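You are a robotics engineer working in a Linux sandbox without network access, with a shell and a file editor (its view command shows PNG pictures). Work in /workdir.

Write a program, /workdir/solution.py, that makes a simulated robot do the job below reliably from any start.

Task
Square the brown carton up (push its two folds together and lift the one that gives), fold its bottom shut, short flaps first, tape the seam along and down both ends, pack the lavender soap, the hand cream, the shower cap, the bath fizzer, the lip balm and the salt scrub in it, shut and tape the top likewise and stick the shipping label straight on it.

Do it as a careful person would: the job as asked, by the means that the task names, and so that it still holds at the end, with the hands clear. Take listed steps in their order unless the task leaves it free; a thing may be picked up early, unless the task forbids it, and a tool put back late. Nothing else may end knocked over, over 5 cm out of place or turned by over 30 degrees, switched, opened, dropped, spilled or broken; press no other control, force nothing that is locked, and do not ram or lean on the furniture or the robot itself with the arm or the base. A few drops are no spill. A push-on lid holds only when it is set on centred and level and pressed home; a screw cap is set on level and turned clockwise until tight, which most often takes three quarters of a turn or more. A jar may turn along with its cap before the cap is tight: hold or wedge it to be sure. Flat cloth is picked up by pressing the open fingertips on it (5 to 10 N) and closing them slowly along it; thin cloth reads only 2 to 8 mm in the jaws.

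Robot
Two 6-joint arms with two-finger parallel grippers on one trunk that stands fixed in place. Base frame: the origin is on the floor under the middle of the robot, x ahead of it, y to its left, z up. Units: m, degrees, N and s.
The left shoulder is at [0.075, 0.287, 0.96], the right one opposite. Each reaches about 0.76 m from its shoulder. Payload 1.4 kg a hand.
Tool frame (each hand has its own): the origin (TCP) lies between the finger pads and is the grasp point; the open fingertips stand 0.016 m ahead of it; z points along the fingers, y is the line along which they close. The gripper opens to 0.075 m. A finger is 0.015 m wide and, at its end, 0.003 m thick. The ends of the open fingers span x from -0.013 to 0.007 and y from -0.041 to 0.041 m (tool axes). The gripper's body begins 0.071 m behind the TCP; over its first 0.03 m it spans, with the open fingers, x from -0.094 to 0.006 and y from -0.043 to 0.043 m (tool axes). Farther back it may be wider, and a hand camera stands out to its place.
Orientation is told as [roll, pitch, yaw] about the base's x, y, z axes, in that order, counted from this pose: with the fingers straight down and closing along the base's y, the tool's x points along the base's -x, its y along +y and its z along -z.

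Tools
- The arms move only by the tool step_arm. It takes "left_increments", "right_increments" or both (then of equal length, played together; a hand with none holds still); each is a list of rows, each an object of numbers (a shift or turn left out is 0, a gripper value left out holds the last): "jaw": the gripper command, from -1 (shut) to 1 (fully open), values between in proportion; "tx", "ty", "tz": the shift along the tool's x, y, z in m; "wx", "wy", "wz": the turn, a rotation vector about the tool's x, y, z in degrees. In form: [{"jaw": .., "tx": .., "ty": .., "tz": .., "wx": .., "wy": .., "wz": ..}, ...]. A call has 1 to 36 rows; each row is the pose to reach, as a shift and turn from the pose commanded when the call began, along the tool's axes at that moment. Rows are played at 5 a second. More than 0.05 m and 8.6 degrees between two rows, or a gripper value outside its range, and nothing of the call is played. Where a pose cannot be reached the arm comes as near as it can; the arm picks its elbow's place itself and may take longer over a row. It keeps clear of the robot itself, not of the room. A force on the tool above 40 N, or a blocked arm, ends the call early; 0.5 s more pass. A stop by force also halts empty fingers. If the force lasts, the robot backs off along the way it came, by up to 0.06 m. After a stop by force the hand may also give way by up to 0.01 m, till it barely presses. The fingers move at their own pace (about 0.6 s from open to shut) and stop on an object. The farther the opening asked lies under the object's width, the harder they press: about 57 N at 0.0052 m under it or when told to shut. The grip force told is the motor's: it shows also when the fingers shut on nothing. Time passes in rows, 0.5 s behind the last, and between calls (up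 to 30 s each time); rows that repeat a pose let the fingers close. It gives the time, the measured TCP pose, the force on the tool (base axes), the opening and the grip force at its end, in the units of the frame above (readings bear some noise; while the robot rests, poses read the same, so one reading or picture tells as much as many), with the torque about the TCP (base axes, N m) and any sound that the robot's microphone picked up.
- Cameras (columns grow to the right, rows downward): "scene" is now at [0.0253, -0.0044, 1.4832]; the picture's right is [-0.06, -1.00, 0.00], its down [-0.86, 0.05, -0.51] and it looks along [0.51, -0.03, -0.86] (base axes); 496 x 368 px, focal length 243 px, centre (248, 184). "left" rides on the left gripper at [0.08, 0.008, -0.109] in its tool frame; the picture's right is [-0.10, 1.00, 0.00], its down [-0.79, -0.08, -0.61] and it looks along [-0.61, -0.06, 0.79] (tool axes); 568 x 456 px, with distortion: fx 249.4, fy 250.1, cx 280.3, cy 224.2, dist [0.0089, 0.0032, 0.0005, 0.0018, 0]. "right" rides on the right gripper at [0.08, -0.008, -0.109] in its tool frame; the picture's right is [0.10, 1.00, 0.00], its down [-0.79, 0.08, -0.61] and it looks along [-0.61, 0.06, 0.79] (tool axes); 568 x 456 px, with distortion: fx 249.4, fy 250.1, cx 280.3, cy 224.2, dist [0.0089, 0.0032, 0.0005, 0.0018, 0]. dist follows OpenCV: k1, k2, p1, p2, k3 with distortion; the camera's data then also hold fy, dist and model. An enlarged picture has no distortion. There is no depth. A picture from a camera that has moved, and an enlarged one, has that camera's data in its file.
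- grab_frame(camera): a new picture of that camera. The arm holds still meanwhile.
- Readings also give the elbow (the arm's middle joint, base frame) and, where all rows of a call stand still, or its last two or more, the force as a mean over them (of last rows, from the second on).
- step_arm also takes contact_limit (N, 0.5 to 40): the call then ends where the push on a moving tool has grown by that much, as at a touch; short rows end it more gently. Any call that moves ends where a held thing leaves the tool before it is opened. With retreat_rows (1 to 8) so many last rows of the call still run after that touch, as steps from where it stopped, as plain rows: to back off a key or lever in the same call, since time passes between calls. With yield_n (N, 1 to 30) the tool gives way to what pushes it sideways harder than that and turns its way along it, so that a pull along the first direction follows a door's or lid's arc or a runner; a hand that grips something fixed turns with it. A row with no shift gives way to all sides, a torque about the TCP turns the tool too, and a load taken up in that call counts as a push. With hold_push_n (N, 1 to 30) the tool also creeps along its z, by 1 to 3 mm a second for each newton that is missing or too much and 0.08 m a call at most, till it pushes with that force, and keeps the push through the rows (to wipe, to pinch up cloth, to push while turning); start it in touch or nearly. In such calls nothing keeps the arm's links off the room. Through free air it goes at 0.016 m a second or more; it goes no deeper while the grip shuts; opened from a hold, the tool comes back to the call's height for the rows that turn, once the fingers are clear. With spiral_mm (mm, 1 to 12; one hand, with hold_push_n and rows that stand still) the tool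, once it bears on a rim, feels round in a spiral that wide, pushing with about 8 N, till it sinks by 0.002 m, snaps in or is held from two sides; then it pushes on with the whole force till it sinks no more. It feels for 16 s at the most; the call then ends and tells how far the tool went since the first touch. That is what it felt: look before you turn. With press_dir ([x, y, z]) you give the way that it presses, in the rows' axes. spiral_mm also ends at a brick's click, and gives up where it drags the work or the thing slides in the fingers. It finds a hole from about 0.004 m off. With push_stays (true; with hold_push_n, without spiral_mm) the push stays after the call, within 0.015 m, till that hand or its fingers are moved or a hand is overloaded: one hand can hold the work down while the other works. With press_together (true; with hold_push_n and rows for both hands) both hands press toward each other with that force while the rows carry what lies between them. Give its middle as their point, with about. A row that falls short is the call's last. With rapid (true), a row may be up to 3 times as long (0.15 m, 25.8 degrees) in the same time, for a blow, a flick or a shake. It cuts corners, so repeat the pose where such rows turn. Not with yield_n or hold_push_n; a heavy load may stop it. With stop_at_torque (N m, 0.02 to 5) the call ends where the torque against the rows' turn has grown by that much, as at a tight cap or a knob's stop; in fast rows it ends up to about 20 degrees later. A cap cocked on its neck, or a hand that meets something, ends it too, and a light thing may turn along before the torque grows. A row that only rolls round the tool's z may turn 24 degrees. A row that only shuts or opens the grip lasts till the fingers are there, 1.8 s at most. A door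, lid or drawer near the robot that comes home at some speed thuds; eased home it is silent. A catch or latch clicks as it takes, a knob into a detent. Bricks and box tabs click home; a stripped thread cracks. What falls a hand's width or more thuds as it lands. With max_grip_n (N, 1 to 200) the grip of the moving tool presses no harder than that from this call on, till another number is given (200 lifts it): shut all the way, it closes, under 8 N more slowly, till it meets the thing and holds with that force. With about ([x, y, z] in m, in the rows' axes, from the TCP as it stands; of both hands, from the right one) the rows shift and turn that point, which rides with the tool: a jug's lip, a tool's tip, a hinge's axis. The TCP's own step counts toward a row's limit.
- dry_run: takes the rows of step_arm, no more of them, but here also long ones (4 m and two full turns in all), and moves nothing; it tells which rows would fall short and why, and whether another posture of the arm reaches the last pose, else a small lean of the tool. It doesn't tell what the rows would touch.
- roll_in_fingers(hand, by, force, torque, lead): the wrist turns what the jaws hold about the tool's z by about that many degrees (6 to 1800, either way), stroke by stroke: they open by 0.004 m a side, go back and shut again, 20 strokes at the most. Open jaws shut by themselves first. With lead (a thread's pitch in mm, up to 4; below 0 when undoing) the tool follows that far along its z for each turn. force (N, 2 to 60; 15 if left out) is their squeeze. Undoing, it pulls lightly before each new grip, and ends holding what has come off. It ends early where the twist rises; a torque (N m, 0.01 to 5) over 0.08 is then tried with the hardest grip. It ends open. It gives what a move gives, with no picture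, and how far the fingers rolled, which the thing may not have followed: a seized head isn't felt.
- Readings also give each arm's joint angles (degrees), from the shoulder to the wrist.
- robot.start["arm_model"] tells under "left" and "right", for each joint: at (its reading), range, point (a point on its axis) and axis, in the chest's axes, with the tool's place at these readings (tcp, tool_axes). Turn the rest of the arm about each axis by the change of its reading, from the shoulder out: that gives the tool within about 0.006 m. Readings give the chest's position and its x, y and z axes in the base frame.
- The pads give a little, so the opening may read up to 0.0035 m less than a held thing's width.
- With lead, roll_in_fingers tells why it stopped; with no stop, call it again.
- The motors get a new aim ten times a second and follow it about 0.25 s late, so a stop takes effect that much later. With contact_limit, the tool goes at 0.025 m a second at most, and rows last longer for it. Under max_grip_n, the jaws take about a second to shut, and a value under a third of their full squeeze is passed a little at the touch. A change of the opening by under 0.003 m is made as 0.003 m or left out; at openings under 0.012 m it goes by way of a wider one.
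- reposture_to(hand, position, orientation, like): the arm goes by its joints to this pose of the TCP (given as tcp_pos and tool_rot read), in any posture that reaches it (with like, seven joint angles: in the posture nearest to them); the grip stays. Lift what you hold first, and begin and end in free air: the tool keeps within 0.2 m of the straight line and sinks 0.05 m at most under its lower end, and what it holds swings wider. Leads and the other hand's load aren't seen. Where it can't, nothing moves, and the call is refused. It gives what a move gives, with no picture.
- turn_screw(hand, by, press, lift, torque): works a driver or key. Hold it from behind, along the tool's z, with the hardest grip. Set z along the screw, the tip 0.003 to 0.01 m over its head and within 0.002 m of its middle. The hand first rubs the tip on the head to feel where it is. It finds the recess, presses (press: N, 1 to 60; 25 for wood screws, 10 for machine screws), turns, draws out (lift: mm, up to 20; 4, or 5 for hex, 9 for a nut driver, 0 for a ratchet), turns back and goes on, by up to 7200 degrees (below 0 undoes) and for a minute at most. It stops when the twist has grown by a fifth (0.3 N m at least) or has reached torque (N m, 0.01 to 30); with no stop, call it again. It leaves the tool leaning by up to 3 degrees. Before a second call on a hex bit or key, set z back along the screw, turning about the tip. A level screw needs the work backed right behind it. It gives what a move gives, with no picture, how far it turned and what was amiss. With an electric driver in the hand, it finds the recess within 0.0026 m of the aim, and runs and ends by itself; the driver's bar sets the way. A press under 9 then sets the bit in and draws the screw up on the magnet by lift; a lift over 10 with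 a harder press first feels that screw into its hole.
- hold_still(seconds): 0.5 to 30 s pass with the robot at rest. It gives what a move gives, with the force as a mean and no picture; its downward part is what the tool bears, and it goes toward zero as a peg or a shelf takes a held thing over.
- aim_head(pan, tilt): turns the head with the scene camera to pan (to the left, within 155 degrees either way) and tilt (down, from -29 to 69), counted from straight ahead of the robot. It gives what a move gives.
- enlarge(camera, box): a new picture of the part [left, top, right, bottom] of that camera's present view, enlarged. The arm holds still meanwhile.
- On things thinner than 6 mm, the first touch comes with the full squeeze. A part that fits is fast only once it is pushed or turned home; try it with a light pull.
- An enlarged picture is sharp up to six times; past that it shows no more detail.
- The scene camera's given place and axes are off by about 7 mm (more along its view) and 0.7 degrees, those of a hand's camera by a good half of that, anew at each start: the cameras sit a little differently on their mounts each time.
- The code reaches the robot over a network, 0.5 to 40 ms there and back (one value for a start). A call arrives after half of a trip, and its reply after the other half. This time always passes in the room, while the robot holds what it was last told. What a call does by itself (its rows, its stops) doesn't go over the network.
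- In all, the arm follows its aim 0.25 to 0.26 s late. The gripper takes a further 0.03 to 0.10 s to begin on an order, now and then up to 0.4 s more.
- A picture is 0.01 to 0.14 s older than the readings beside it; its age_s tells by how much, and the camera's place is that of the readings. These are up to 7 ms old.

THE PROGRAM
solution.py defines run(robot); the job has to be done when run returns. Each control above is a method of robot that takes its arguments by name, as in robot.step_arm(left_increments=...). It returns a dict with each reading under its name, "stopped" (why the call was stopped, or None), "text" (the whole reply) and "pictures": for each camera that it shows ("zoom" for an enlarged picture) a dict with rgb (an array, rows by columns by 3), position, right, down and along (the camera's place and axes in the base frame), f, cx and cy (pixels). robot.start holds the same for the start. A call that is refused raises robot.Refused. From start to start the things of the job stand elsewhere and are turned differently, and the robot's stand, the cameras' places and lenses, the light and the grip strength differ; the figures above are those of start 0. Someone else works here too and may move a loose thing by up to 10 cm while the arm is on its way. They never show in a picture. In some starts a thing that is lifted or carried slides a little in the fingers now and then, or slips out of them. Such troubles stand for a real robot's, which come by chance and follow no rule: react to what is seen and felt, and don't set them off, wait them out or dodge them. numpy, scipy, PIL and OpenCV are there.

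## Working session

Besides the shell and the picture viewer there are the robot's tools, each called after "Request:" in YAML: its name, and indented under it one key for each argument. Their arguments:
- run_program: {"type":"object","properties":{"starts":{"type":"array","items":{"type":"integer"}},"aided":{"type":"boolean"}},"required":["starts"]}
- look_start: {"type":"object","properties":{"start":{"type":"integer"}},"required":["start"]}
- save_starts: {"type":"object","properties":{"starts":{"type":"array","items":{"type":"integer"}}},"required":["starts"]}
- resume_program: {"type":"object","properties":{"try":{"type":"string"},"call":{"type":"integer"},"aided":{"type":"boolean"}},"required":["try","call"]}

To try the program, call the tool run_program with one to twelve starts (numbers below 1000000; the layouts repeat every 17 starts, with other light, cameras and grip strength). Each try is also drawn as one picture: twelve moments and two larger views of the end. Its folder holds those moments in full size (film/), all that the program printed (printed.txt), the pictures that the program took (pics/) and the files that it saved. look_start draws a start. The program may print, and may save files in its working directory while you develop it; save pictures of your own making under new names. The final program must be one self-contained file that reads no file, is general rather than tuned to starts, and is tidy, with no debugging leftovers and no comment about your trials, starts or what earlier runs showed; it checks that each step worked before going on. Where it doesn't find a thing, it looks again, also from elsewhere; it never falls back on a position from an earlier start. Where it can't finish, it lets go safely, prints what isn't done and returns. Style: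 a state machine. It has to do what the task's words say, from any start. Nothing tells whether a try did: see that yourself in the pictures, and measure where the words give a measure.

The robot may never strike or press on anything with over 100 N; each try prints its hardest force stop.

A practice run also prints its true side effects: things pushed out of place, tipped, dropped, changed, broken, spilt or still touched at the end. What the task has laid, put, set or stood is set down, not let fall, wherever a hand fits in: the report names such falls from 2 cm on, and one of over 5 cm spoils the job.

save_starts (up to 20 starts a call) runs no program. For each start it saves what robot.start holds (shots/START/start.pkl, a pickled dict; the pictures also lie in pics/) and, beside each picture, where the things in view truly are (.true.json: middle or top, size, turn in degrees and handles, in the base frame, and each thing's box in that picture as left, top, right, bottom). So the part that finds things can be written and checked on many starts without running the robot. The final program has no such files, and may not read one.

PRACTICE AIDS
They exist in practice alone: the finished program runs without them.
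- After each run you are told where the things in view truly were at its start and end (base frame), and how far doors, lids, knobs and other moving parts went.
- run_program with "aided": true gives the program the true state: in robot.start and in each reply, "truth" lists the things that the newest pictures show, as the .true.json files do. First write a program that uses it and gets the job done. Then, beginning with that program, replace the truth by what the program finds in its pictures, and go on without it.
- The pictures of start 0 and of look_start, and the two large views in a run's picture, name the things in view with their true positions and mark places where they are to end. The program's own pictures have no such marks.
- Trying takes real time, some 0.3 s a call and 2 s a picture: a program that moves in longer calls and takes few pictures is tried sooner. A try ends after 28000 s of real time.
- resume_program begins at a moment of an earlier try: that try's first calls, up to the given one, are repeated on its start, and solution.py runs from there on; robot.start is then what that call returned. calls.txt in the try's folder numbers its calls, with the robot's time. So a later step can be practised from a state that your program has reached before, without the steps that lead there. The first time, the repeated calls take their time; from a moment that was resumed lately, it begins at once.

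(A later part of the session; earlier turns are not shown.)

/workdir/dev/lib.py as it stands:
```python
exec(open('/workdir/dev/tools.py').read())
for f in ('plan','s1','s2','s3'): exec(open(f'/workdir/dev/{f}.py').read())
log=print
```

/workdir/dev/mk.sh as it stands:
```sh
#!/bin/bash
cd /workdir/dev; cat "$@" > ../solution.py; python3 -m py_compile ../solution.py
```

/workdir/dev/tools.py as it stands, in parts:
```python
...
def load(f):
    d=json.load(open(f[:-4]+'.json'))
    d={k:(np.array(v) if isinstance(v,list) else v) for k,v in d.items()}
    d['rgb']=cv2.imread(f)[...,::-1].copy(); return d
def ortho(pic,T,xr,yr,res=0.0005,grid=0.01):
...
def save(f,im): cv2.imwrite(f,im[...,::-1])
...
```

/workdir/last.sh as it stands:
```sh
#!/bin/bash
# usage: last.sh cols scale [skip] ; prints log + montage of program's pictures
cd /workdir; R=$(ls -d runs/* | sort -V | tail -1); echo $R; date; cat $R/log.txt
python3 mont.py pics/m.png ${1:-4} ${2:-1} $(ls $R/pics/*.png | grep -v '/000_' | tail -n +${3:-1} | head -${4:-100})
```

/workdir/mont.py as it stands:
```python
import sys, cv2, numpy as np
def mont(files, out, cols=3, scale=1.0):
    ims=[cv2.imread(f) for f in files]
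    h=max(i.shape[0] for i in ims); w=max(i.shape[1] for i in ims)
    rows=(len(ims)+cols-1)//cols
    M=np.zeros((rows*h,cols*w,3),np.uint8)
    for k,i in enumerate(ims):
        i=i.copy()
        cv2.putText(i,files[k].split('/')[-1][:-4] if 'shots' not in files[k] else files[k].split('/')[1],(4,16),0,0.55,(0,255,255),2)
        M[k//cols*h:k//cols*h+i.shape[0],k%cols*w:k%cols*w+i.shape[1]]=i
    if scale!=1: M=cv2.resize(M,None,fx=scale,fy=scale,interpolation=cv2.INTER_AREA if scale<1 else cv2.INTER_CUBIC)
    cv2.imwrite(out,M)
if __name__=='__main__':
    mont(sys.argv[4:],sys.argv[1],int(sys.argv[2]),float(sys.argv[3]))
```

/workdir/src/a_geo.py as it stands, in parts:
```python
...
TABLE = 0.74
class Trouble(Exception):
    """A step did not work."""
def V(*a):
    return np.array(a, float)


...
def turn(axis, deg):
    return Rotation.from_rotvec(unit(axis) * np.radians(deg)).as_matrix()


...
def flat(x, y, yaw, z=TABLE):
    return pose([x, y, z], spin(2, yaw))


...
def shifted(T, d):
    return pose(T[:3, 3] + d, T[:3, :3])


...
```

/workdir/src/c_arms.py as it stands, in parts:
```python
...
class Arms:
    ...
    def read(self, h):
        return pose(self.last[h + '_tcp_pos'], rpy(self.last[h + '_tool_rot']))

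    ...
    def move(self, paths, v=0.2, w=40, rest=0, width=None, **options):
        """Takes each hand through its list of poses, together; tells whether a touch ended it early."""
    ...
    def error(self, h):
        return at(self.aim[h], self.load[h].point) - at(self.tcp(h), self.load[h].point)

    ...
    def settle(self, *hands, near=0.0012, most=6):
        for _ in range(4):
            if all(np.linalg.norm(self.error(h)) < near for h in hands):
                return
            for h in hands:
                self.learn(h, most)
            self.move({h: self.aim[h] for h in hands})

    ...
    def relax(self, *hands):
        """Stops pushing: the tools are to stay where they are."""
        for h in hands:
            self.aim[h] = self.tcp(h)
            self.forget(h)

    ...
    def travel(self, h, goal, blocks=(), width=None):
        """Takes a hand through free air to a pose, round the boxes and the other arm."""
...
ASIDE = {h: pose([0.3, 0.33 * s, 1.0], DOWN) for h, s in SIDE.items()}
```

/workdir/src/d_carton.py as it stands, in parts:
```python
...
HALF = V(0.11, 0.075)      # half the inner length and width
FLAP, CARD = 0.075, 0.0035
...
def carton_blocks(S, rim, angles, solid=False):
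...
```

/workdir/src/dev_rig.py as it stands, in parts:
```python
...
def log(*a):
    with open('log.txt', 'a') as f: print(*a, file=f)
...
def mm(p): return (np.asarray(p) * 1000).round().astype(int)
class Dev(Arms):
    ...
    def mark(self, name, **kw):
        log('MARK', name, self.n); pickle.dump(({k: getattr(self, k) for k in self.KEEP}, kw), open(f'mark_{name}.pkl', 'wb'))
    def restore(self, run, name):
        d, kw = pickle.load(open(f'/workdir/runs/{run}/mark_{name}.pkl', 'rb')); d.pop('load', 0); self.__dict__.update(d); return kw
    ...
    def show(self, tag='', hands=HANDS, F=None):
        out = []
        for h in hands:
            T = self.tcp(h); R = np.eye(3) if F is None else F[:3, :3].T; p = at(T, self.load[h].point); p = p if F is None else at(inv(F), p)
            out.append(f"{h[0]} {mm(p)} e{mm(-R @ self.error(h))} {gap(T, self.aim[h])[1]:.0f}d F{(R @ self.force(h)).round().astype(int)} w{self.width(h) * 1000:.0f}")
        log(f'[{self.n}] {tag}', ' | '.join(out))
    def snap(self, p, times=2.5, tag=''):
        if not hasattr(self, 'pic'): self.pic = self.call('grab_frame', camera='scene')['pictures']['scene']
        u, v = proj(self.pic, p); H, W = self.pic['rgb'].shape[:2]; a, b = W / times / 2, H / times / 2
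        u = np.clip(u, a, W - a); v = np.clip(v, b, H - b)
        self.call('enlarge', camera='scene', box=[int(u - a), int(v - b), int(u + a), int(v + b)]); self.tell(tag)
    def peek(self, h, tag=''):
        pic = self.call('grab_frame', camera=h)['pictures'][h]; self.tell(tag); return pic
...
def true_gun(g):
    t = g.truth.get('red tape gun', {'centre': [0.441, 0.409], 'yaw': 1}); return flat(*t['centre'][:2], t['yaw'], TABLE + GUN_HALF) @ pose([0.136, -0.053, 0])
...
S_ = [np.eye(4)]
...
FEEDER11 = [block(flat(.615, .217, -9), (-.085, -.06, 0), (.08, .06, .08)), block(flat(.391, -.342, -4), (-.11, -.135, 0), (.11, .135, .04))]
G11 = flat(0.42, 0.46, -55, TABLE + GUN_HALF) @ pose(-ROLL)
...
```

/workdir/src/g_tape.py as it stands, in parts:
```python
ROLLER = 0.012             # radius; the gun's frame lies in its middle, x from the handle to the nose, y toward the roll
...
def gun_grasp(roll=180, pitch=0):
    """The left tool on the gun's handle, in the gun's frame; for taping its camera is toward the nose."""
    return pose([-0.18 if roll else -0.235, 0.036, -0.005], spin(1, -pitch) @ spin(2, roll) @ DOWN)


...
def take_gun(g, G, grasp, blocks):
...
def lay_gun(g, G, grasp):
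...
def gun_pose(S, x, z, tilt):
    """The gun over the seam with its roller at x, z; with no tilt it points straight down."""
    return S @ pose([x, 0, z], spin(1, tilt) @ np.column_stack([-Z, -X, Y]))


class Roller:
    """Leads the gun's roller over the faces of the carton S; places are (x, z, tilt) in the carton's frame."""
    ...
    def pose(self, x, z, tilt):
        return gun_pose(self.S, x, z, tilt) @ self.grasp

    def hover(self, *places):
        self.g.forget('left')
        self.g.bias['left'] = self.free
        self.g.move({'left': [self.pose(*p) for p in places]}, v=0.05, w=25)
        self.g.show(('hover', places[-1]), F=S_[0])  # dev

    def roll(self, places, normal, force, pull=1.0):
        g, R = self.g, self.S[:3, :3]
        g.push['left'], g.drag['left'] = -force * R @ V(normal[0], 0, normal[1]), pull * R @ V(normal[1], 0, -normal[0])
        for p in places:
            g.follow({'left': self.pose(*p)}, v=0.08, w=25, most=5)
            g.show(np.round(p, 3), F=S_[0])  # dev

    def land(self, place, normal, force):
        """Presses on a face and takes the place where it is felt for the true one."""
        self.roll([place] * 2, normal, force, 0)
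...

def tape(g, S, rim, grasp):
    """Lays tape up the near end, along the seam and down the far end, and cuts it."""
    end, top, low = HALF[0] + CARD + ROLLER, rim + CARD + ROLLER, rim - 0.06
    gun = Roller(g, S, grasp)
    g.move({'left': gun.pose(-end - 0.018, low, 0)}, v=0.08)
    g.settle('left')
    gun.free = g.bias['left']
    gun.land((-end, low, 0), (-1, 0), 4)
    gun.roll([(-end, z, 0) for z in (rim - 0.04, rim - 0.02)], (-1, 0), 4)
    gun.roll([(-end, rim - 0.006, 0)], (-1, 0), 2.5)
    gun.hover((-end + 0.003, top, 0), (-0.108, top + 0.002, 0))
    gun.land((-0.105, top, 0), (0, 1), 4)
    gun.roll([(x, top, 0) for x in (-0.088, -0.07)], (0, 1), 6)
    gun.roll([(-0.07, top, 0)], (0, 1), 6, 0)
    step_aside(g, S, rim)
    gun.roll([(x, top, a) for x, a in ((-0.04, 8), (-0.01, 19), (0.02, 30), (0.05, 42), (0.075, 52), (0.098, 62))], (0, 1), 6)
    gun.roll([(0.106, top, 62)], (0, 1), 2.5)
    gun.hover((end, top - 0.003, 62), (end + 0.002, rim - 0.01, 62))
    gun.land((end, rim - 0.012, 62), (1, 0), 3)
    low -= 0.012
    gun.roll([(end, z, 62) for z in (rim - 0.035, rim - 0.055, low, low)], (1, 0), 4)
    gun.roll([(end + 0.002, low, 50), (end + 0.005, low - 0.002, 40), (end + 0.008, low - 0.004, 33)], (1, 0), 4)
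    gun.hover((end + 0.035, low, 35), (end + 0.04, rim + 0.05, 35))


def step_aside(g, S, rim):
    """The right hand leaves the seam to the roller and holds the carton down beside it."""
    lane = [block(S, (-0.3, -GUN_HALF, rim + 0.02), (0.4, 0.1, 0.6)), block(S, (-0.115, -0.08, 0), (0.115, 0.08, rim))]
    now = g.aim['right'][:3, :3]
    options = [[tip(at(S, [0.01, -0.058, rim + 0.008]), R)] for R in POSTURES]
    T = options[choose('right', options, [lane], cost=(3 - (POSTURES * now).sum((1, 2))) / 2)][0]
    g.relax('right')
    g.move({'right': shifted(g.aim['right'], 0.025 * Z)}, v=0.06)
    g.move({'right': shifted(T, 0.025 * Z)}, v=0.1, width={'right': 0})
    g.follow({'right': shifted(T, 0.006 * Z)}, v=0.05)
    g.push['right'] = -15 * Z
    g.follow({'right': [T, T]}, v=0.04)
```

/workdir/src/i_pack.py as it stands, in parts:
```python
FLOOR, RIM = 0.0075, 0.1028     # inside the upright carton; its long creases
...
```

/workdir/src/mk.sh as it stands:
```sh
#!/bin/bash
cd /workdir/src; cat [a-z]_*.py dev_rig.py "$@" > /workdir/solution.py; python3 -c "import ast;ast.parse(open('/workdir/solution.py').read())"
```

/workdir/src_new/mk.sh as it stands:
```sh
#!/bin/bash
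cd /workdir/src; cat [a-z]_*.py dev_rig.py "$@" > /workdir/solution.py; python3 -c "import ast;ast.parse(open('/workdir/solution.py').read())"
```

```bash
cd /workdir; cat src/h_flip.py src/i_pack.py; tail -40 runs/062_start11/solution.py; tail -45 runs/061_start11/solution.py
```

```text
SQUEEZE = 13


def body_frame(S, pitch):
    """The middle of the walls of a carton with a shut bottom: it stands on its open flaps at pitch 0 and upright at 180."""
    corners = np.array([[x, 0, z] for x in (-HALF[0] - CARD, HALF[0] + CARD) for z in (-WALL / 2 - FLAP, WALL / 2 + CARD)])
    return S @ pose(-Z * (corners @ spin(1, pitch).T)[:, 2].min(), spin(1, pitch))


def body_block(B):
    return block(B, (-0.114, -0.079, -0.126), (0.114, 0.079, 0.054))


def clasp(B, h, roll, lean):
    """A tool with both its open fingertips on a long wall."""
    R = spin(1, roll) @ axes(-SIDE[h] * Y, x=Z) @ spin(1, lean)
    return B @ tip(SIDE[h] * (HALF[1] + CARD) * Y - 0.01 * Z, R) @ pose(-0.007 * np.sign(lean) * X)


def carry(g, start, goal, pitch, tilt, blocks):
    """Both hands take the carton by its long walls and slide it to the goal, or tip it back by tilt and set it down there.

    Fingertips grip only where they stand nearly square on the wall. The left ones do so for tipping; the right ones are a pivot."""
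    shares = np.linspace(0, 1, 10 if tilt else 4)
    way = [body_frame(blend(start, goal, s), pitch + tilt * s) for s in shares]
    if tilt:
        way, shares = [way[0], *(shifted(B, 0.012 * Z) for B in way), way[-1]], np.r_[0, shares, 1]
    grips = {}
    for h in HANDS:
        leans = (-12, 12) if tilt and h == 'left' else (-30, -22, -12, 12, 22, 35, 50)
        keys = [(roll, a, b) for roll in range(0, 360, 10) for a in leans for b in leans if a * b > 0]
        options = np.array([[clasp(B, h, roll, a + (b - a) * s) for B, s in zip(way, shares)] for roll, a, b in keys])
        swing = np.abs(np.diff(ik(h, options)[0], axis=1)).max((1, 2))
        upright = np.abs(options[:, 0, 2, 1]) * (tilt == 0)
        grips[h] = options[choose(h, options, [blocks + [body_block(B)] for B in way], 0.05, cost=swing / 100 + upright / 2)]

    def press(k, off, force, v):
        for h in HANDS:
            g.push[h] = -SIDE[h] * force * way[k][:3, 1]
        g.move({h: shifted(grips[h][k], way[k][:3, 1] * SIDE[h] * off) for h in HANDS}, v=v, w=15)
        g.show(k, F=way[k])  # dev
        return (g.force('right') - g.force('left')) @ way[k][:3, 1] / 2

    for h in HANDS:
        g.travel(h, shifted(grips[h][0], way[0][:3, 1] * SIDE[h] * 0.03), blocks + [body_block(way[0])], width=0.05)
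    g.follow({h: [shifted(grips[h][0], way[0][:3, 1] * SIDE[h] * off) for off in (0.015, 0.005)] for h in HANDS}, v=0.05)
    depth = next((d for d in (0, 0.004, 0.008, 0.012) if press(0, -d, SQUEEZE, 0.025) > 0.75 * SQUEEZE), None)
    held = depth is not None
    for k in range(1, len(way)):
        held = held and press(k, -depth, SQUEEZE, 0.05) > 0.4 * SQUEEZE
        if k % 3 == 1: in_hand(g, way[k])  # dev
    g.relax(*HANDS)
    g.move({h: shifted(g.aim[h], way[-1][:3, 1] * SIDE[h] * 0.035) for h in HANDS}, v=0.04)
    if not held:
        raise Trouble('the carton has slipped from between the hands')


FLOOR, RIM = 0.0075, 0.1028     # inside the upright carton; its long creases
PAD = V(0, 0, 0.008)


class Good:
    """One of the things to pack. Its slot is x, y, z in the carton; it is held ahead of its middle, by a tool with a pitch."""

    def __init__(self, name, size, ways, slot, ahead, pitch):
        self.name, self.size, self.ways, self.slot, self.ahead, self.pitch = name, V(*size), ways, V(*slot), ahead, pitch
        self.corners = np.array([[x, y, z] for x in (-1, 1) for y in (-1, 1) for z in (-1, 1)]) * self.size / 2

    def block(self, G):
        return block(G, -self.size / 2, self.size / 2)


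# The camera has room in the carton only while the fingers are in its far half; at the near end it stays outside, over the flap.
GOODS = [Good('lavender soap', (0.075, 0.048, 0.028), 2, (-0.004, -0.028, 0), 0.022, 10),
         Good('hand cream', (0.1, 0.032, 0.03), 2, (0.025, 0.034, 0), 0.008, 18),
         Good('shower cap', (0.06, 0.045, 0.026), 2, (0.072, -0.028, 0), -0.012, 38),
         Good('bath fizzer', (0.042, 0.042, 0.036), 4, (-0.075, -0.03, 0), 0, -5),
         Good('lip balm', (0.04, 0.04, 0.02), 24, (0.008, -0.026, 0.028), 0, 5),
         Good('salt scrub', (0.048, 0.048, 0.036), 24, (-0.068, 0.028, 0), 0, -5)]


def way_in(S, P, good, load):
    """Tool poses from over the upright carton to a little above the pose P inside it."""
    walls = [block(S @ flat(0, 0, 90 * k, 0), (HALF[k % 2], -0.09 - 0.03 * (k % 2), 0), (HALF[k % 2] + 0.02, 0.09 + 0.03 * (k % 2), RIM + FLAP)) for k in range(4)]
    low = 0.042 - good.slot[2] / 2
    ups, shares = np.linspace(RIM + FLAP + 0.012 - good.slot[2], low + 0.012, 4), (1, 0.6, 0.2, 0)
    keys = [(more, back) for more in range(0, 41, 5) for back in (-0.02, 0, 0.02, 0.04)]
    options = [[shifted(about(P, P[:3, 3], S[:3, 1], -more * s), S[:3, :3] @ V(-back * s, -good.slot[1] / 2, up)) for up, s in zip(ups, shares)]
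               for more, back in keys]
    hand = np.r_[hand_balls(good.size[1]), load.balls]
    best = choose('right', options, [walls], hand=hand, cost=V(*[more / 200 + abs(back) for more, back in keys]))
    log('   way', keys[best], ik('right', np.array(options[best] + [P]))[1].round())  # dev
    return options[best] + [shifted(P, low * Z)]


def pack(g, good, G, S, blocks):
    """The right hand takes the good from its pose G and sets it down in the carton S."""
    wide, top = good.size[1], good.size[2] / 2
    keys = [(360 * k / good.ways, lean, good.pitch + more) for k in range(good.ways) for lean in (-16, -8, 0, 8, 16) for more in range(-16, 25, 8)]
    grasps = [pose(spin(2, way) @ V(good.ahead, 0, top - 0.01), spin(2, way) @ spin(0, lean) @ spin(1, -pitch) @ DOWN) @ pose(-PAD) for way, lean, pitch in keys]
    cost = V(*[(lean / 25) ** 2 + ((pitch - good.pitch) / 35) ** 2 for _, lean, pitch in keys])
    carton = carton_blocks(S, RIM, (0, 0, 0, 0), solid=True)
    opening = min(0.075, wide + 0.022)
    best = choose('right', [[shifted(G @ T, Z * up) for up in (0, 0.06)] for T in grasps], [blocks + carton], opening, cost=cost)
    T, held = G @ grasps[best], inv(pose([good.ahead, 0, top - 0.01], spin(1, -keys[best][2]) @ DOWN) @ pose(-PAD))
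    log(good.name, keys[best])  # dev
    g.travel('right', shifted(T, 0.06 * Z), blocks + carton + [good.block(G)], width=opening)
    g.follow({'right': shifted(T, 0.028 * Z)}, v=0.08)
    g.follow({'right': T}, v=0.06)
    g.settle('right', near=0.002)
    g.grip('right', 0, rows=7, max_grip_n=12)
    g.show('grip', ['right'], F=G)  # dev
    if abs(g.width('right') - wide) > 0.008:
        g.grip('right', opening)
        g.move({'right': shifted(T, 0.06 * Z)}, v=0.08)
        raise Trouble(f'the {good.name} is not between the fingers')
    g.load['right'] = Load(np.c_[at(held, good.corners), np.full(8, 0.005)], 0.06)
    g.move({'right': shifted(T, 0.06 * Z)}, v=0.08)
    R = spin(0, 10 * np.sign(good.slot[1])) @ spin(1, -good.pitch) @ DOWN
    spot = good.slot + Z * FLOOR - R @ held[:3, 3]
    spot[2] = good.slot[2] + FLOOR - (at(held, good.corners) @ R.T)[:, 2].min()
    P = S @ pose(spot, R)
    way = way_in(S, P, good, g.load['right'])
    g.travel('right', way[0], blocks + carton)
    g.follow({'right': way[:-1]}, v=0.1)
    g.follow({'right': way[-1]}, v=0.06)
    g.settle('right')
    g.show('over', ['right'], F=S); g.snap(at(S, Z * .1))  # dev
    g.move({'right': shifted(P, 0.002 * Z)}, v=0.025, contact_limit=4)
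    g.show('down', ['right'], F=S); g.snap(at(S, Z * .1))  # dev
    g.load['right'] = EMPTY
    g.grip('right', wide + 0.007, max_grip_n=200)
    g.move({'right': [shifted(g.aim['right'], 0.025 * Z)] + way[:0:-1]}, v=0.08)
    g.move({'right': way[0]})
def run(robot):
    g = Dev(robot)
    try: trial(g)
    except Trouble as e:
        log('TROUBLE', e); g.show()
S_ = [np.eye(4)]
def true_upright(g):
    t = g.truth['brown carton inside']; return flat(*t['top'][:2], wrap(t['yaw'] - 30, 180) + 30)
FEEDER11 = [block(flat(.615, .217, -9), (-.085, -.06, 0), (.08, .06, .08)), block(flat(.391, -.342, -4), (-.11, -.135, 0), (.11, .135, .04))]
G11 = flat(0.42, 0.46, -55, TABLE + GUN_HALF) @ pose(-ROLL)
PARTS = {'': (0, .0768, 0), 'back wall': (0, -.0768, 0), 'left wall': (.1118, 0, 0), 'right wall': (-.1118, 0, 0), 'front bottom flap': (0, .0375, .0523), 'back bottom flap': (0, -.0375, .0523),
         'left bottom flap': (.0725, 0, .0455), 'right bottom flap': (-.0725, 0, .0455), 'inside': (0, 0, .0445)}
def true_body(g):
    A, B = [], []
    for t in g.fresh:
        n = t['name'][13:]
        if t['name'].startswith('brown carton') and n in PARTS: A.append(PARTS[n]); B.append(t.get('centre', t.get('top')))
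    A, B = np.array(A), np.array(B); R = Rotation.align_vectors(B - B.mean(0), A - A.mean(0))[0].as_matrix()
    return pose(B.mean(0) - R @ A.mean(0), R)
def in_hand(g, B):
    g.snap(B[:3, 3], 2); T = true_body(g); D = inv(B) @ T
    log('      carton off', mm(D[:3, 3]), np.degrees(rotvec(D[:3, :3])).round(), 'tips', *[mm(at(inv(T), tip_of(g.tcp(h), s * g.width(h) / 2))) for h in HANDS for s in (-1, 1)])
def true_good(g, good):
    t = g.truth[good.name]; return flat(*t['centre'][:2], t['yaw'], t['centre'][2])
def goods_in(g, S):
    log('      in:', *[f"{t['name'].split()[-1]} {mm(at(inv(S), t['centre']))} y{wrap(t['yaw'] - heading(S[:3, 0]), 180):.0f} t{t['tilt']}" for t in g.fresh if t['name'] in [k.name for k in GOODS] and t['centre'][1] > -.12])
def trial(g):
    g.restore('061_start11','held'); blocks=FEEDER11; rim=RIM
    def look():
        g.snap(V(.42,0,.85)); c=g.truth['brown carton']; S=flat(*c['centre'][:2],c['yaw'])@pose([0,-.0768,0]); S_[0]=S; log('S',mm(S[:3,3]),c['yaw']); return S
    S=look(); box=blocks+carton_blocks(S,rim,[None]*4,True); G=true_gun(g)
    take_gun(g,G,gun_grasp(),box)
    P=gun_pose(S,-0.15,rim-0.02,0)@gun_grasp(); check('left',[gun_pose(S,-0.143,rim-z,0)@gun_grasp() for z in (0,.03,.06)])
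    g.travel('left',P,box); g.mark('ready')
    tape(g,S,rim,gun_grasp())
    g.relax('right'); g.move({'right':shifted(g.aim['right'],Z*.05)},v=.06)
    g.travel('right',ASIDE['right'],box)
    g.travel('left',shifted(G11@gun_grasp(),Z*.1),box)
    lay_gun(g,G11,gun_grasp()); S=look(); g.mark('taped',S=S)
    g.call('aim_head',pan=0,tilt=25); del g.pic; g.snap(V(.83,0,.87),3)
    log('   check', tag, h, 'room', room.round(), 'clear', mm(clearance(*balls(h, Q, hand_balls(width, False)), FIXED[:3] + list(blocks))), 'apart', mm(clearance(*balls(h, Q, hand_balls(width)), [], other)) if other is not None else '')
def true_stand(g, th=90):
    c = g.truth['brown carton']; R = turn(Z, c['yaw'] + 180)
    return pose(V(*c['centre'][:2], TABLE) + R @ V(-0.075 * cos(th), -0.075 * sin(th) - 0.00175, 0), R)
def true_gun(g):
    t = g.truth.get('red tape gun', {'centre': [0.441, 0.409], 'yaw': 1}); return flat(*t['centre'][:2], t['yaw'], TABLE + GUN_HALF) @ pose([0.136, -0.053, 0])
def run(robot):
    g = Dev(robot)
    try: trial(g)
    except Trouble as e:
        log('TROUBLE', e); g.show()
S_ = [np.eye(4)]
def true_upright(g):
    t = g.truth['brown carton inside']; return flat(*t['top'][:2], wrap(t['yaw'] - 30, 180) + 30)
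FEEDER11 = [block(flat(.615, .217, -9), (-.085, -.06, 0), (.08, .06, .08)), block(flat(.391, -.342, -4), (-.11, -.135, 0), (.11, .135, .04))]
G11 = flat(0.42, 0.46, -55, TABLE + GUN_HALF) @ pose(-ROLL)
PARTS = {'': (0, .0768, 0), 'back wall': (0, -.0768, 0), 'left wall': (.1118, 0, 0), 'right wall': (-.1118, 0, 0), 'front bottom flap': (0, .0375, .0523), 'back bottom flap': (0, -.0375, .0523),
         'left bottom flap': (.0725, 0, .0455), 'right bottom flap': (-.0725, 0, .0455), 'inside': (0, 0, .0445)}
def true_body(g):
    A, B = [], []
    for t in g.fresh:
        n = t['name'][13:]
        if t['name'].startswith('brown carton') and n in PARTS: A.append(PARTS[n]); B.append(t.get('centre', t.get('top')))
    A, B = np.array(A), np.array(B); R = Rotation.align_vectors(B - B.mean(0), A - A.mean(0))[0].as_matrix()
    return pose(B.mean(0) - R @ A.mean(0), R)
def in_hand(g, B):
    g.snap(B[:3, 3], 2); T = true_body(g); D = inv(B) @ T
    log('      carton off', mm(D[:3, 3]), np.degrees(rotvec(D[:3, :3])).round(), 'tips', *[mm(at(inv(T), tip_of(g.tcp(h), s * g.width(h) / 2))) for h in HANDS for s in (-1, 1)])
def true_good(g, good):
    t = g.truth[good.name]; return flat(*t['centre'][:2], t['yaw'], t['centre'][2])
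def goods_in(g, S):
    log('      in:', *[f"{t['name'].split()[-1]} {mm(at(inv(S), t['centre']))} y{wrap(t['yaw'] - heading(S[:3, 0]), 180):.0f} t{t['tilt']}" for t in g.fresh if t['name'] in [k.name for k in GOODS] and t['centre'][1] > -.12])
def trial(g):
    g.restore('060_start11','packed'); blocks=FEEDER11+gun_blocks(G11); S=true_upright(g); rim=RIM
    def look():
        g.snap(V(.42,0,.85)); c=g.truth['brown carton']; S=flat(*c['centre'][:2],c['yaw'])@pose([0,-.0768,0]); S_[0]=S; log('S',mm(S[:3,3]),c['yaw']); return S
    pinch(g,'right',S,rim,RIGHT,(-0.02,0,0.02),blocks+carton_blocks(S,rim,(0,0,0,0),True))
    drag_standing(g,S,flat(.42,-.005,33)); S=look(); g.mark('placed')
    crease_short(g,'left',S,rim,FAR,0,0); S=look()
    pinch(g,'left',S,rim,LEFT,(0.02,0.04,0.06,0.08),blocks+carton_blocks(S,rim,(65,0,0,0),True)); release(g,'right'); S=look()
    crease_short(g,'right',S,rim,NEAR,62,0)
    release(g,'left'); S=look(); g.mark('two')
    crease_longs(g,S,rim,look,blocks); S=look(); g.mark('four')
    Gs=gun_pose(S,-0.07,rim+.015,0); P,r=balls('left',ik('left',Gs@gun_grasp())[0],np.r_[hand_balls(.02),gun_load(gun_grasp()).balls])
    shut_long(g,S,rim,35,(P[0],r)); S=look(); g.mark('held')
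```

```bash
cd /workdir; cat runs/066_start11/log.txt | head -40; ls runs/066_start11/pics; cat dev/tools.py | head -60; cat src/lib.py
```

```text
[237]  l [-133   -2  105] e[-7 -2  0] 2d F[6 2 1] w22
[238]  l [-133   -1  107] e[-7 -1  2] 0d F[4 1 2] w22
[239]  l [-133   -4  123] e[ 0 -4  3] 1d F[ 3  2 -1] w22
   call 240 | heard: rip
[240]  l [-133   -3  137] e[ 0 -3  2] 1d F[6 1 2] w22
[241]  l [-133   -1  152] e[ 0 -1  2] 0d F[4 0 3] w22
[242]  l [-151    0  150] e[2 0 0] 0d F[-1 -2 -1] w22
[243]  l [-168    0  149] e[ 0  0 -1] 0d F[-1 -2  1] w22
   call 244 | heard: snap
       [349  81 866]y-144t90 bB=90 bw=92 fB=90 fT=2 rB=90 red tape gun [398 488 920] y-55 t1 z[889 951] rw=88
[254]  l [-112   50  108] e[13  0  3] 3d F[7 3 1] w22
[255]  l [-112   50  105] e[13  0  0] 1d F[ 7  2 -1] w22
[256]  l [-100   50  122] e[12  0  2] 3d F[ 6 -1  3] w22
[257]  l [-96  50 135] e[16  0  0] 2d F[ 6 -1  3] w22
[258]  l [-96  50 150] e[16  0  0] 2d F[ 6 -1  2] w22
[259]  l [-130   50  150] e[2 0 0] 0d F[0 0 0] w22
[260]  l [-146   49  150] e[ 1 -1  0] 0d F[-1 -2  1] w22
       [380 102 866]y-147t90 bB=90 bw=92 fB=90 fT=1 rB=90 red tape gun [398 488 919] y-55 t0 z[889 949] rw=88
TROUBLE there is no free way for the left arm
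[263]  l [428 341 918] e[-5  0 -1] 1d F[2 0 0] w22
278_zoom.json
278_zoom.png
292_scene.json
292_scene.png
293_zoom.json
293_zoom.png
310_zoom.json
310_zoom.png
exec(open('/workdir/dev/base.py').read())
import glob
def load(f):
    d=json.load(open(f[:-4]+'.json'))
    d={k:(np.array(v) if isinstance(v,list) else v) for k,v in d.items()}
    d['rgb']=cv2.imread(f)[...,::-1].copy(); return d
def ortho(pic,T,xr,yr,res=0.0005,grid=0.01):
    xs=np.arange(*xr,res); ys=np.arange(yr[1],yr[0],-res)
    G=np.stack([*np.meshgrid(xs,ys),np.zeros((len(ys),len(xs)))],-1)
    uv=proj(pic,at(T,G)).astype(np.float32)-0.5
    im=cv2.remap(pic['rgb'],uv[...,0],uv[...,1],cv2.INTER_CUBIC)
    if grid:
        o=im.copy()
        for x in np.arange(np.ceil(xr[0]/grid),xr[1]/grid):
            c=int(round((x*grid-xr[0])/res)); cv2.line(o,(c,0),(c,9999),(0,0,255) if x%5 else (0,255,0),1)
            if x%5==0: cv2.putText(im,'%d'%round(x*grid*1000),(c+2,12),0,0.45,(0,0,0),2); cv2.putText(o,'%d'%round(x*grid*1000),(c+2,12),0,0.45,(0,0,0),2)
        for y in np.arange(np.ceil(yr[0]/grid),yr[1]/grid):
            c=int(round((yr[1]-y*grid)/res)); cv2.line(o,(0,c),(9999,c),(0,0,255) if y%5 else (0,255,0),1)
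            if y%5==0: cv2.putText(im,'%d'%round(y*grid*1000),(2,c-2),0,0.45,(0,0,0),2); cv2.putText(o,'%d'%round(y*grid*1000),(2,c-2),0,0.45,(0,0,0),2)
        im=cv2.addWeighted(im,0.7,o,0.3,0)
    return im
def save(f,im): cv2.imwrite(f,im[...,::-1])
def recs(run):
    out=[]
    with open(f'/workdir/runs/{run}/rec.pkl','rb') as f:
        while True:
            try: out.append(pickle.load(f))
            except EOFError: return out
def lastrun(): return sorted(os.listdir('/workdir/runs'))[-1]
def plots(grid,f='/workdir/pics/m.png',W=250,H=180):
    rows=[]
    for line in grid:
        row=[]
        for series in line:
            im=np.full((H,W,3),255,np.uint8); A=np.concatenate([np.c_[x,y] for x,y in series]); lo,hi=A.min(0),A.max(0)+1e-9
            for (x,y),c in zip(series,((0,0,255),(255,0,0),(0,150,0),(0,0,0))*3):
                for p in (np.c_[x,y]-lo)/(hi-lo): cv2.circle(im,(int(10+p[0]*(W-20)),int(H-18-p[1]*(H-36))),2,c,-1)
            cv2.putText(im,'y %.2f..%.2f'%(lo[1],hi[1]),(3,12),0,.45,(0,0,0)); cv2.putText(im,'x %.2f..%.2f'%(lo[0],hi[0]),(3,H-3),0,.45,(0,0,0)); im[0]=im[:,0]=0; row.append(im)
        rows.append(np.hstack(row))
    save(f,np.vstack(rows))
import glob, json
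for f in sorted(glob.glob('/workdir/src/[a-z]_*.py')) + ['/workdir/src/dev_rig.py']: exec(open(f).read())
exec(open('/workdir/dev/tools.py').read().split('\n', 1)[1])
log = print
```

View /workdir/runs/066_start11/pics/293_zoom.png

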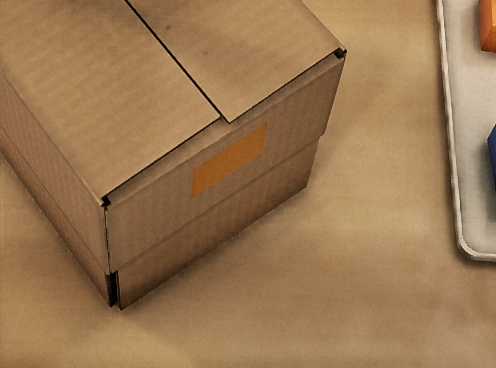

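```bash
cd /workdir; cat > /tmp/a.py <<'E'
exec(open('/workdir/src/lib.py').read())
pic=load('runs/066_start11/pics/293_zoom.png')
d,kw=pickle.load(open('runs/048_start11/mark_ready.pkl','rb')); S=kw['S']; print(S)
c=[349,81]; R=turn(Z,-144+180); S=pose(V(.349,.081,TABLE)+R@V(0,-.0768,0),R)
T=S@pose([-.1135,0,0],np.column_stack([-Y,Z,-X]))
im=ortho(pic,T,(-.1,.1),(-.01,.2),0.0004)
save('pics/m.png',im)
E
python3 /tmp/a.py
```

```text
[[ 0.809  -0.5878  0.      0.3931]
 [ 0.5878  0.809   0.      0.0199]
 [ 0.      0.      1.      0.74  ]
 [ 0.      0.      0.      1.    ]]
```

View /workdir/pics/m.png

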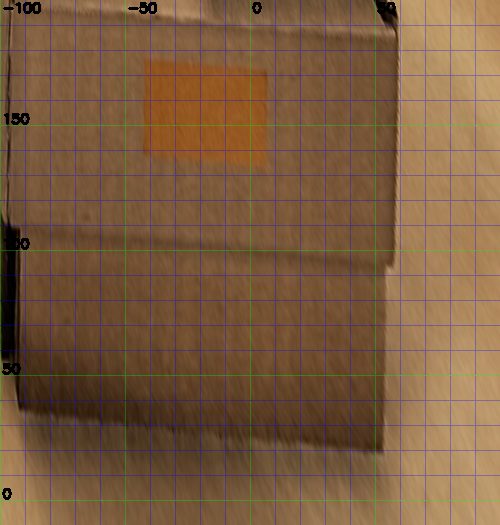

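```bash
cd /workdir/src; python3 - <<'E'
s=open('g_tape.py').read()
s=s.replace("""        self.g.move({'left': [self.pose(*p) for p in places]}, v=0.05, w=25)
""","""        self.g.move({'left': [self.pose(*p) for p in places]}, v=0.05, w=25)
        self.g.settle('left', near=0.003)
        self.free = self.g.bias['left']
""")
s=s.replace("""            g.show(np.round(p, 3), F=S_[0])  # dev
""","""            g.show(np.round(p, 3), F=S_[0])  # dev
            if abs(R @ V(normal[1], 0, -normal[0]) @ g.error('left')) > 0.018:
                raise Trouble('the roller is caught')
""")
a=s.index("def tape("); b=s.index("def step_aside")
s=s[:a]+'''def tape(g, S, rim, grasp, leg=0.05):
    """Lays tape up the near end, along the seam and down the far end, and cuts it."""
    end, top, low = HALF[0] + CARD + ROLLER, rim + CARD + ROLLER, rim - leg
    gun = Roller(g, S, grasp)
    gun.hover((-end - 0.018, low, 0))
    gun.land((-end, low, 0), (-1, 0), 4)
    gun.roll([(-end, z, 0) for z in ((low + rim) / 2 - 0.008, rim - 0.018)], (-1, 0), 4)
    gun.roll([(-end, rim - 0.006, 0)], (-1, 0), 2.5)
    gun.hover((-end + 0.003, top, 0), (-0.108, top + 0.002, 0))
    gun.land((-0.105, top, 0), (0, 1), 4)
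    gun.roll([(x, top, 0) for x in (-0.088, -0.07)], (0, 1), 6)
    gun.roll([(-0.07, top, 0)], (0, 1), 6, 0)
    step_aside(g, S, rim)
    gun.roll([(x, top, a) for x, a in ((-0.04, 8), (-0.01, 19), (0.02, 30), (0.05, 42), (0.075, 52), (0.098, 62))], (0, 1), 6)
    gun.roll([(0.106, top, 62)], (0, 1), 2.5)
    gun.hover((end + 0.002, top - 0.003, 62), (end + 0.004, rim - 0.016, 62))
    gun.land((end, rim - 0.016, 62), (1, 0), 3)
    low = rim - 0.052
    gun.roll([(end, z, 62) for z in (rim - 0.035, low, low)], (1, 0), 4)
    gun.roll([(end + 0.002, low, 50), (end + 0.005, low - 0.002, 40), (end + 0.008, low - 0.004, 33)], (1, 0), 4)
    gun.hover((end + 0.035, low, 35), (end + 0.04, rim + 0.05, 35))


'''+s[b:]
open('g_tape.py','w').write(s)
E
cat > x1.py <<'E'
def trial(g):
    g.restore('061_start11','held'); blocks=FEEDER11; rim=RIM
    def look():
        g.snap(V(.42,0,.85)); c=g.truth['brown carton']; S=flat(*c['centre'][:2],c['yaw'])@pose([0,-.0768,0]); S_[0]=S; log('S',mm(S[:3,3]),c['yaw']); return S
    S=look(); box=blocks+carton_blocks(S,rim,[None]*4,True); G=true_gun(g)
    take_gun(g,G,gun_grasp(),box)
    P=gun_pose(S,-0.15,rim-0.02,0)@gun_grasp()
    g.travel('left',P,box); g.mark('ready')
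    tape(g,S,rim,gun_grasp(),0.028)
    g.relax('right'); g.move({'right':shifted(g.aim['right'],Z*.05)},v=.06)
    g.travel('right',ASIDE['right'],box)
    g.travel('left',shifted(G11@gun_grasp(),Z*.1),box)
    lay_gun(g,G11,gun_grasp()); S=look(); g.mark('taped',S=S)
    g.snap(V(.589,.221,.815),4); g.peek('left')
E
./mk.sh x1.py
```

```text
(no output)
```

Request:
resume_program:
  try: "061_start11"
  call: 600
  aided: true

```text
start 11: the program ran to its end; ended at 873 s after 64 calls; force stops 0; side effects: none; picture: runs/067_start11/film.png
truly, at the start (base frame, m): lavender soap middle [0.336, -0.424, 0.758], turned -1.0 degrees; brown carton inside top [0.382, 0.14, 0.818], turned -79.0 degrees; hand cream middle [0.356, -0.34, 0.759], turned -7.0 degrees; shower cap middle [0.342, -0.254, 0.757], turned -1.0 degrees; bath fizzer middle [0.457, -0.262, 0.762], turned -7.0 degrees; lip balm middle [0.459, -0.347, 0.754], turned -4.0 degrees; salt scrub middle [0.441, -0.428, 0.762], turned -4.0 degrees; shipping label middle [0.589, 0.221, 0.815], turned -99.0 degrees; brown carton front bottom flap middle [0.339, 0.132, 0.742], turned to 0.0 degrees (shut 90.0, open 0.0); brown carton back bottom flap middle [0.367, -0.015, 0.751], turned to 0.0 degrees (shut 90.0, open 0.0); brown carton left bottom flap middle [0.336, 0.167, 0.748], turned to 0.0 degrees (shut 90.0, open 0.0); brown carton right bottom flap middle [0.377, -0.049, 0.744], turned to -0.0 degrees (shut 90.0, open 0.0); gift tray middle [0.391, -0.342, 0.745], turned -4.0 degrees; brown carton back wall middle [0.454, 0.001, 0.751], turned to 178.0 degrees (shut 90.0, open 0.0); brown carton left wall middle [0.419, 0.183, 0.748], turned to 2.0 degrees (shut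 90.0, open 0.0); brown carton right wall middle [0.461, -0.034, 0.744], turned to 2.0 degrees (shut 90.0, open 0.0)
truly, at the end (base frame, m): brown carton middle [0.38, 0.059, 0.792], turned 36.0 degrees; shipping label middle [0.589, 0.221, 0.815], turned -99.0 degrees; red tape gun middle [0.404, 0.488, 0.769], turned -55.0 degrees; gift tray middle [0.391, -0.342, 0.745], turned -4.0 degrees; brown carton left top flap middle [0.366, -0.046, 0.839], turned to 90.0 degrees (shut 90.0, open 0.0); brown carton left wall middle [0.335, -0.069, 0.792], turned to 89.0 degrees (shut 90.0, open 0.0); brown carton back top flap middle [0.449, -0.034, 0.843], turned to 90.3 degrees (shut 90.0, open 0.0); brown carton back wall middle [0.472, -0.065, 0.792], turned to 91.0 degrees (shut 90.0, open 0.0); label feeder middle [0.615, 0.217, 0.777], turned -99.0 degrees; brown carton front top flap middle [0.402, 0.028, 0.843], turned to 90.3 degrees (shut 90.0, open 0.0); brown carton right top flap middle [0.486, 0.04, 0.839], turned to 90.0 degrees (shut 90.0, open 0.0)
truly, parts that move: brown carton front bottom flap turns from 90 (shut) to 0 (open) degrees: 0 at the start, 0 to 0 on the way, 0 at the end; brown carton back bottom flap turns from 90 (shut) to 0 (open) degrees: 0 at the start, 0 to 0 on the way, 0 at the end; brown carton left bottom flap turns from 90 (shut) to 0 (open) degrees: 0 at the start, 0 to 0 on the way, 0 at the end; brown carton right bottom flap turns from 90 (shut) to 0 (open) degrees: -0 at the start, -0 to -0 on the way, -0 at the end; brown carton back wall turns from 90 (shut) to 0 (open) degrees: 178 at the start, 90.9 to 178 on the way, 91 at the end; brown carton left wall turns from 90 (shut) to 0 (open) degrees: 2 at the start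, 2 to 89.1 on the way, 89 at the end; brown carton right wall turns from 90 (shut) to 0 (open) degrees: 2 at the start, 2 to 89.1 on the way, 89 at the end; brown carton back top flap turns from 90 (shut) to 0 (open) degrees: 90.3 at the start, 90.3 to 90.3 on the way, 90.3 at the end
```

```bash
cd /workdir; ./last.sh 2 1
```

```text
runs/067_start11
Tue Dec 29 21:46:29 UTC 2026
       [380  59 792]y36t90 bT=90 bw=91 fT=90 lT=90 lw=89 rT=90 rw=89
S [425  -3 740] 36.0
[611] gun l [359 513 749] e[-1 -1  1] 0d F[1 1 0] w22
MARK ready 614
[617] ('hover', (np.float64(-0.1435), 0.0748, 0)) l [-142    0   75] e[1 0 0] 0d F[-1  0 -2] w22 | r [ 24   5 107] e[-3  2 -6] 1d F[  0  -1 -15] w66
   call 618 | heard: rip
[618] [-0.126  0.075  0.   ] l [-129   -3   75] e[-3 -3  1] 1d F[6 4 0] w22 | r [ 24   5 107] e[-3  2 -6] 1d F[  1   0 -14] w66
[619] [-0.126  0.075  0.   ] l [-129   -2   75] e[-4 -2  0] 1d F[3 2 0] w22 | r [ 24   5 107] e[-3  2 -6] 1d F[  0   0 -15] w66
[620] [-0.126  0.081  0.   ] l [-129   -6   85] e[ 0 -6  4] 1d F[2 0 3] w22 | r [ 24   5 107] e[-3  2 -6] 1d F[  0   0 -14] w66
[621] [-0.126  0.085  0.   ] l [-130   -4   88] e[ 0 -4  3] 1d F[5 2 2] w22 | r [ 24   5 107] e[-3  2 -6] 1d F[  0   0 -14] w66
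[622] [-0.126  0.097  0.   ] l [-128    0   97] e[1 0 0] 0d F[2 0 3] w22 | r [ 24   5 107] e[-3  2 -6] 1d F[  0   0 -15] w66
[623] ('hover', (-0.108, 0.1203, 0)) l [-110   -2  121] e[ 1 -2  1] 1d F[0 0 2] w22 | r [ 24   5 107] e[-3  2 -6] 1d F[  0   0 -14] w66
   call 624 | heard: rip
[624] [-0.105  0.118  0.   ] l [-110    4  114] e[-2  4 -4] 1d F[ 0 -1 -5] w22 | r [ 24   5 107] e[-3  2 -6] 1d F[  1  -1 -14] w66
[625] [-0.105  0.118  0.   ] l [-109    2  114] e[-1  2 -4] 1d F[ 1  0 -4] w22 | r [ 24   5 107] e[-3  2 -6] 1d F[  0   1 -15] w66
   call 626 | heard: rip
[626] [-0.088  0.118  0.   ] l [-90   0 115] e[1 0 1] 0d F[ 0  1 -7] w22 | r [ 24   5 107] e[-3  2 -6] 1d F[  0   1 -15] w66
[627] [-0.07   0.118  0.   ] l [-73   0 115] e[1 0 0] 0d F[ 0  0 -7] w22 | r [ 24   5 107] e[-3  2 -6] 1d F[  0   0 -13] w66
[628] [-0.07   0.118  0.   ] l [-74   0 115] e[0 0 0] 0d F[ 0 -1 -6] w22 | r [ 24   5 107] e[-3  2 -6] 1d F[ -1   1 -15] w66
   choose right 2838 room 18 clear 10 apart 9000
   call 634 | heard: rip
[634] [-0.04   0.118  8.   ] l [-36   1 113] e[ 8  1 -1] 2d F[ 1 -2 -2] w22 | r [ 10 -56 111] e[0 2 0] 1d F[  0   1 -14] w0
   call 635 | heard: rip
[635] [-0.01   0.118 19.   ] l [-13  -1 114] e[ 0 -1 -1] 1d F[ 2 -2 -5] w22 | r [ 10 -56 111] e[0 2 0] 1d F[  0   1 -13] w0
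   call 636 | heard: rip
[636] [ 0.02   0.118 30.   ] l [ 13   0 112] e[-3  0 -2] 1d F[ 2 -2 -6] w22 | r [ 10 -56 111] e[0 2 0] 1d F[ -1   1 -13] w0
   call 637 | heard: rip
[637] [ 0.05   0.118 42.   ] l [ 47   0 112] e[ 1  0 -2] 0d F[ 4 -2 -6] w22 | r [ 10 -56 111] e[0 2 0] 1d F[  0  -1 -13] w0
   call 638 | heard: rip
[638] [ 0.075  0.118 52.   ] l [ 72  -1 112] e[ 0 -1 -3] 0d F[-2  1 -3] w22 | r [ 10 -56 111] e[0 2 0] 1d F[  0   0 -14] w0
   call 639 | heard: rip
[639] [ 0.098  0.118 62.   ] l [ 95   1 112] e[ 0  1 -3] 0d F[ 4 -2 -6] w22 | r [ 10 -56 111] e[0 2 0] 1d F[  0   0 -13] w0
[640] [ 0.106  0.118 62.   ] l [103   1 111] e[ 1  1 -3] 0d F[ 2 -1 -2] w22 | r [ 10 -56 111] e[0 2 0] 1d F[ -1   1 -13] w0
[643] ('hover', (np.float64(0.1295), 0.0868, 62)) l [128  -1  84] e[ 2 -1  1] 0d F[-3  2  3] w22 | r [ 10 -56 111] e[0 2 0] 1d F[ -1   0 -13] w0
[644] [ 0.126  0.087 62.   ] l [119   1  84] e[-3  1  1] 1d F[-6  3  2] w22 | r [ 10 -56 111] e[0 2 0] 1d F[ -1   0 -14] w0
[645] [ 0.126  0.087 62.   ] l [119   1  84] e[-3  1  1] 0d F[-4  2  1] w22 | r [ 10 -56 111] e[0 2 0] 1d F[  0  -1 -13] w0
[646] [ 0.126  0.068 62.   ] l [119   0  68] e[1 0 5] 0d F[-1 -2 -2] w22 | r [ 10 -56 111] e[0 2 0] 1d F[  0   0 -14] w0
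   call 647 | heard: rip
[647] [ 0.126  0.051 62.   ] l [119  -2  48] e[ 0 -2  2] 0d F[-1 -4 -1] w22 | r [ 10 -56 111] e[0 2 0] 1d F[  0   0 -14] w0
[648] [ 0.126  0.051 62.   ] l [120  -3  48] e[ 1 -3  1] 1d F[-7  1 -2] w22 | r [ 10 -56 111] e[0 2 0] 1d F[ -1   1 -13] w0
   call 649 | heard: snap, rip
[649] [ 0.128  0.051 50.   ] l [120   0  43] e[-1  0 -3] 1d F[-8  3  2] w22 | r [ 10 -56 111] e[0 2 0] 1d F[  1   0 -14] w0
   call 650 | heard: snap
[650] [ 0.13   0.049 40.   ] l [121   4  43] e[-3  4 -2] 1d F[-6  2  1] w22 | r [ 10 -56 111] e[0 2 0] 1d F[  1   0 -14] w0
[651] [ 0.134  0.047 33.   ] l [124   1  44] e[-3  1  1] 0d F[-4  1  2] w22 | r [ 10 -56 111] e[0 2 0] 1d F[  0   0 -13] w0
[653] ('hover', (np.float64(0.1655), 0.1528, 35)) l [158   1 149] e[0 1 0] 0d F[0 1 2] w22 | r [ 10 -56 111] e[0 2 0] 1d F[  0   1 -14] w0
       [380  59 792]y36t90 bT=90 bw=91 fT=90 lT=90 lw=89 rT=90 red tape gun [404 488 769] y-55 t0 z[740 798]
S [425  -3 740] 36.0
MARK taped 662
       [380  59 792]y36t90 bT=90 bw=91 fT=90 lT=90 lw=89 rT=90 red tape gun [404 488 769] y-55 t0 z[740 798]
       [380  59 792]y36t90 bT=90 bw=91 fT=90 rT=90 red tape gun [404 488 769] y-55 t0 z[740 798]
```

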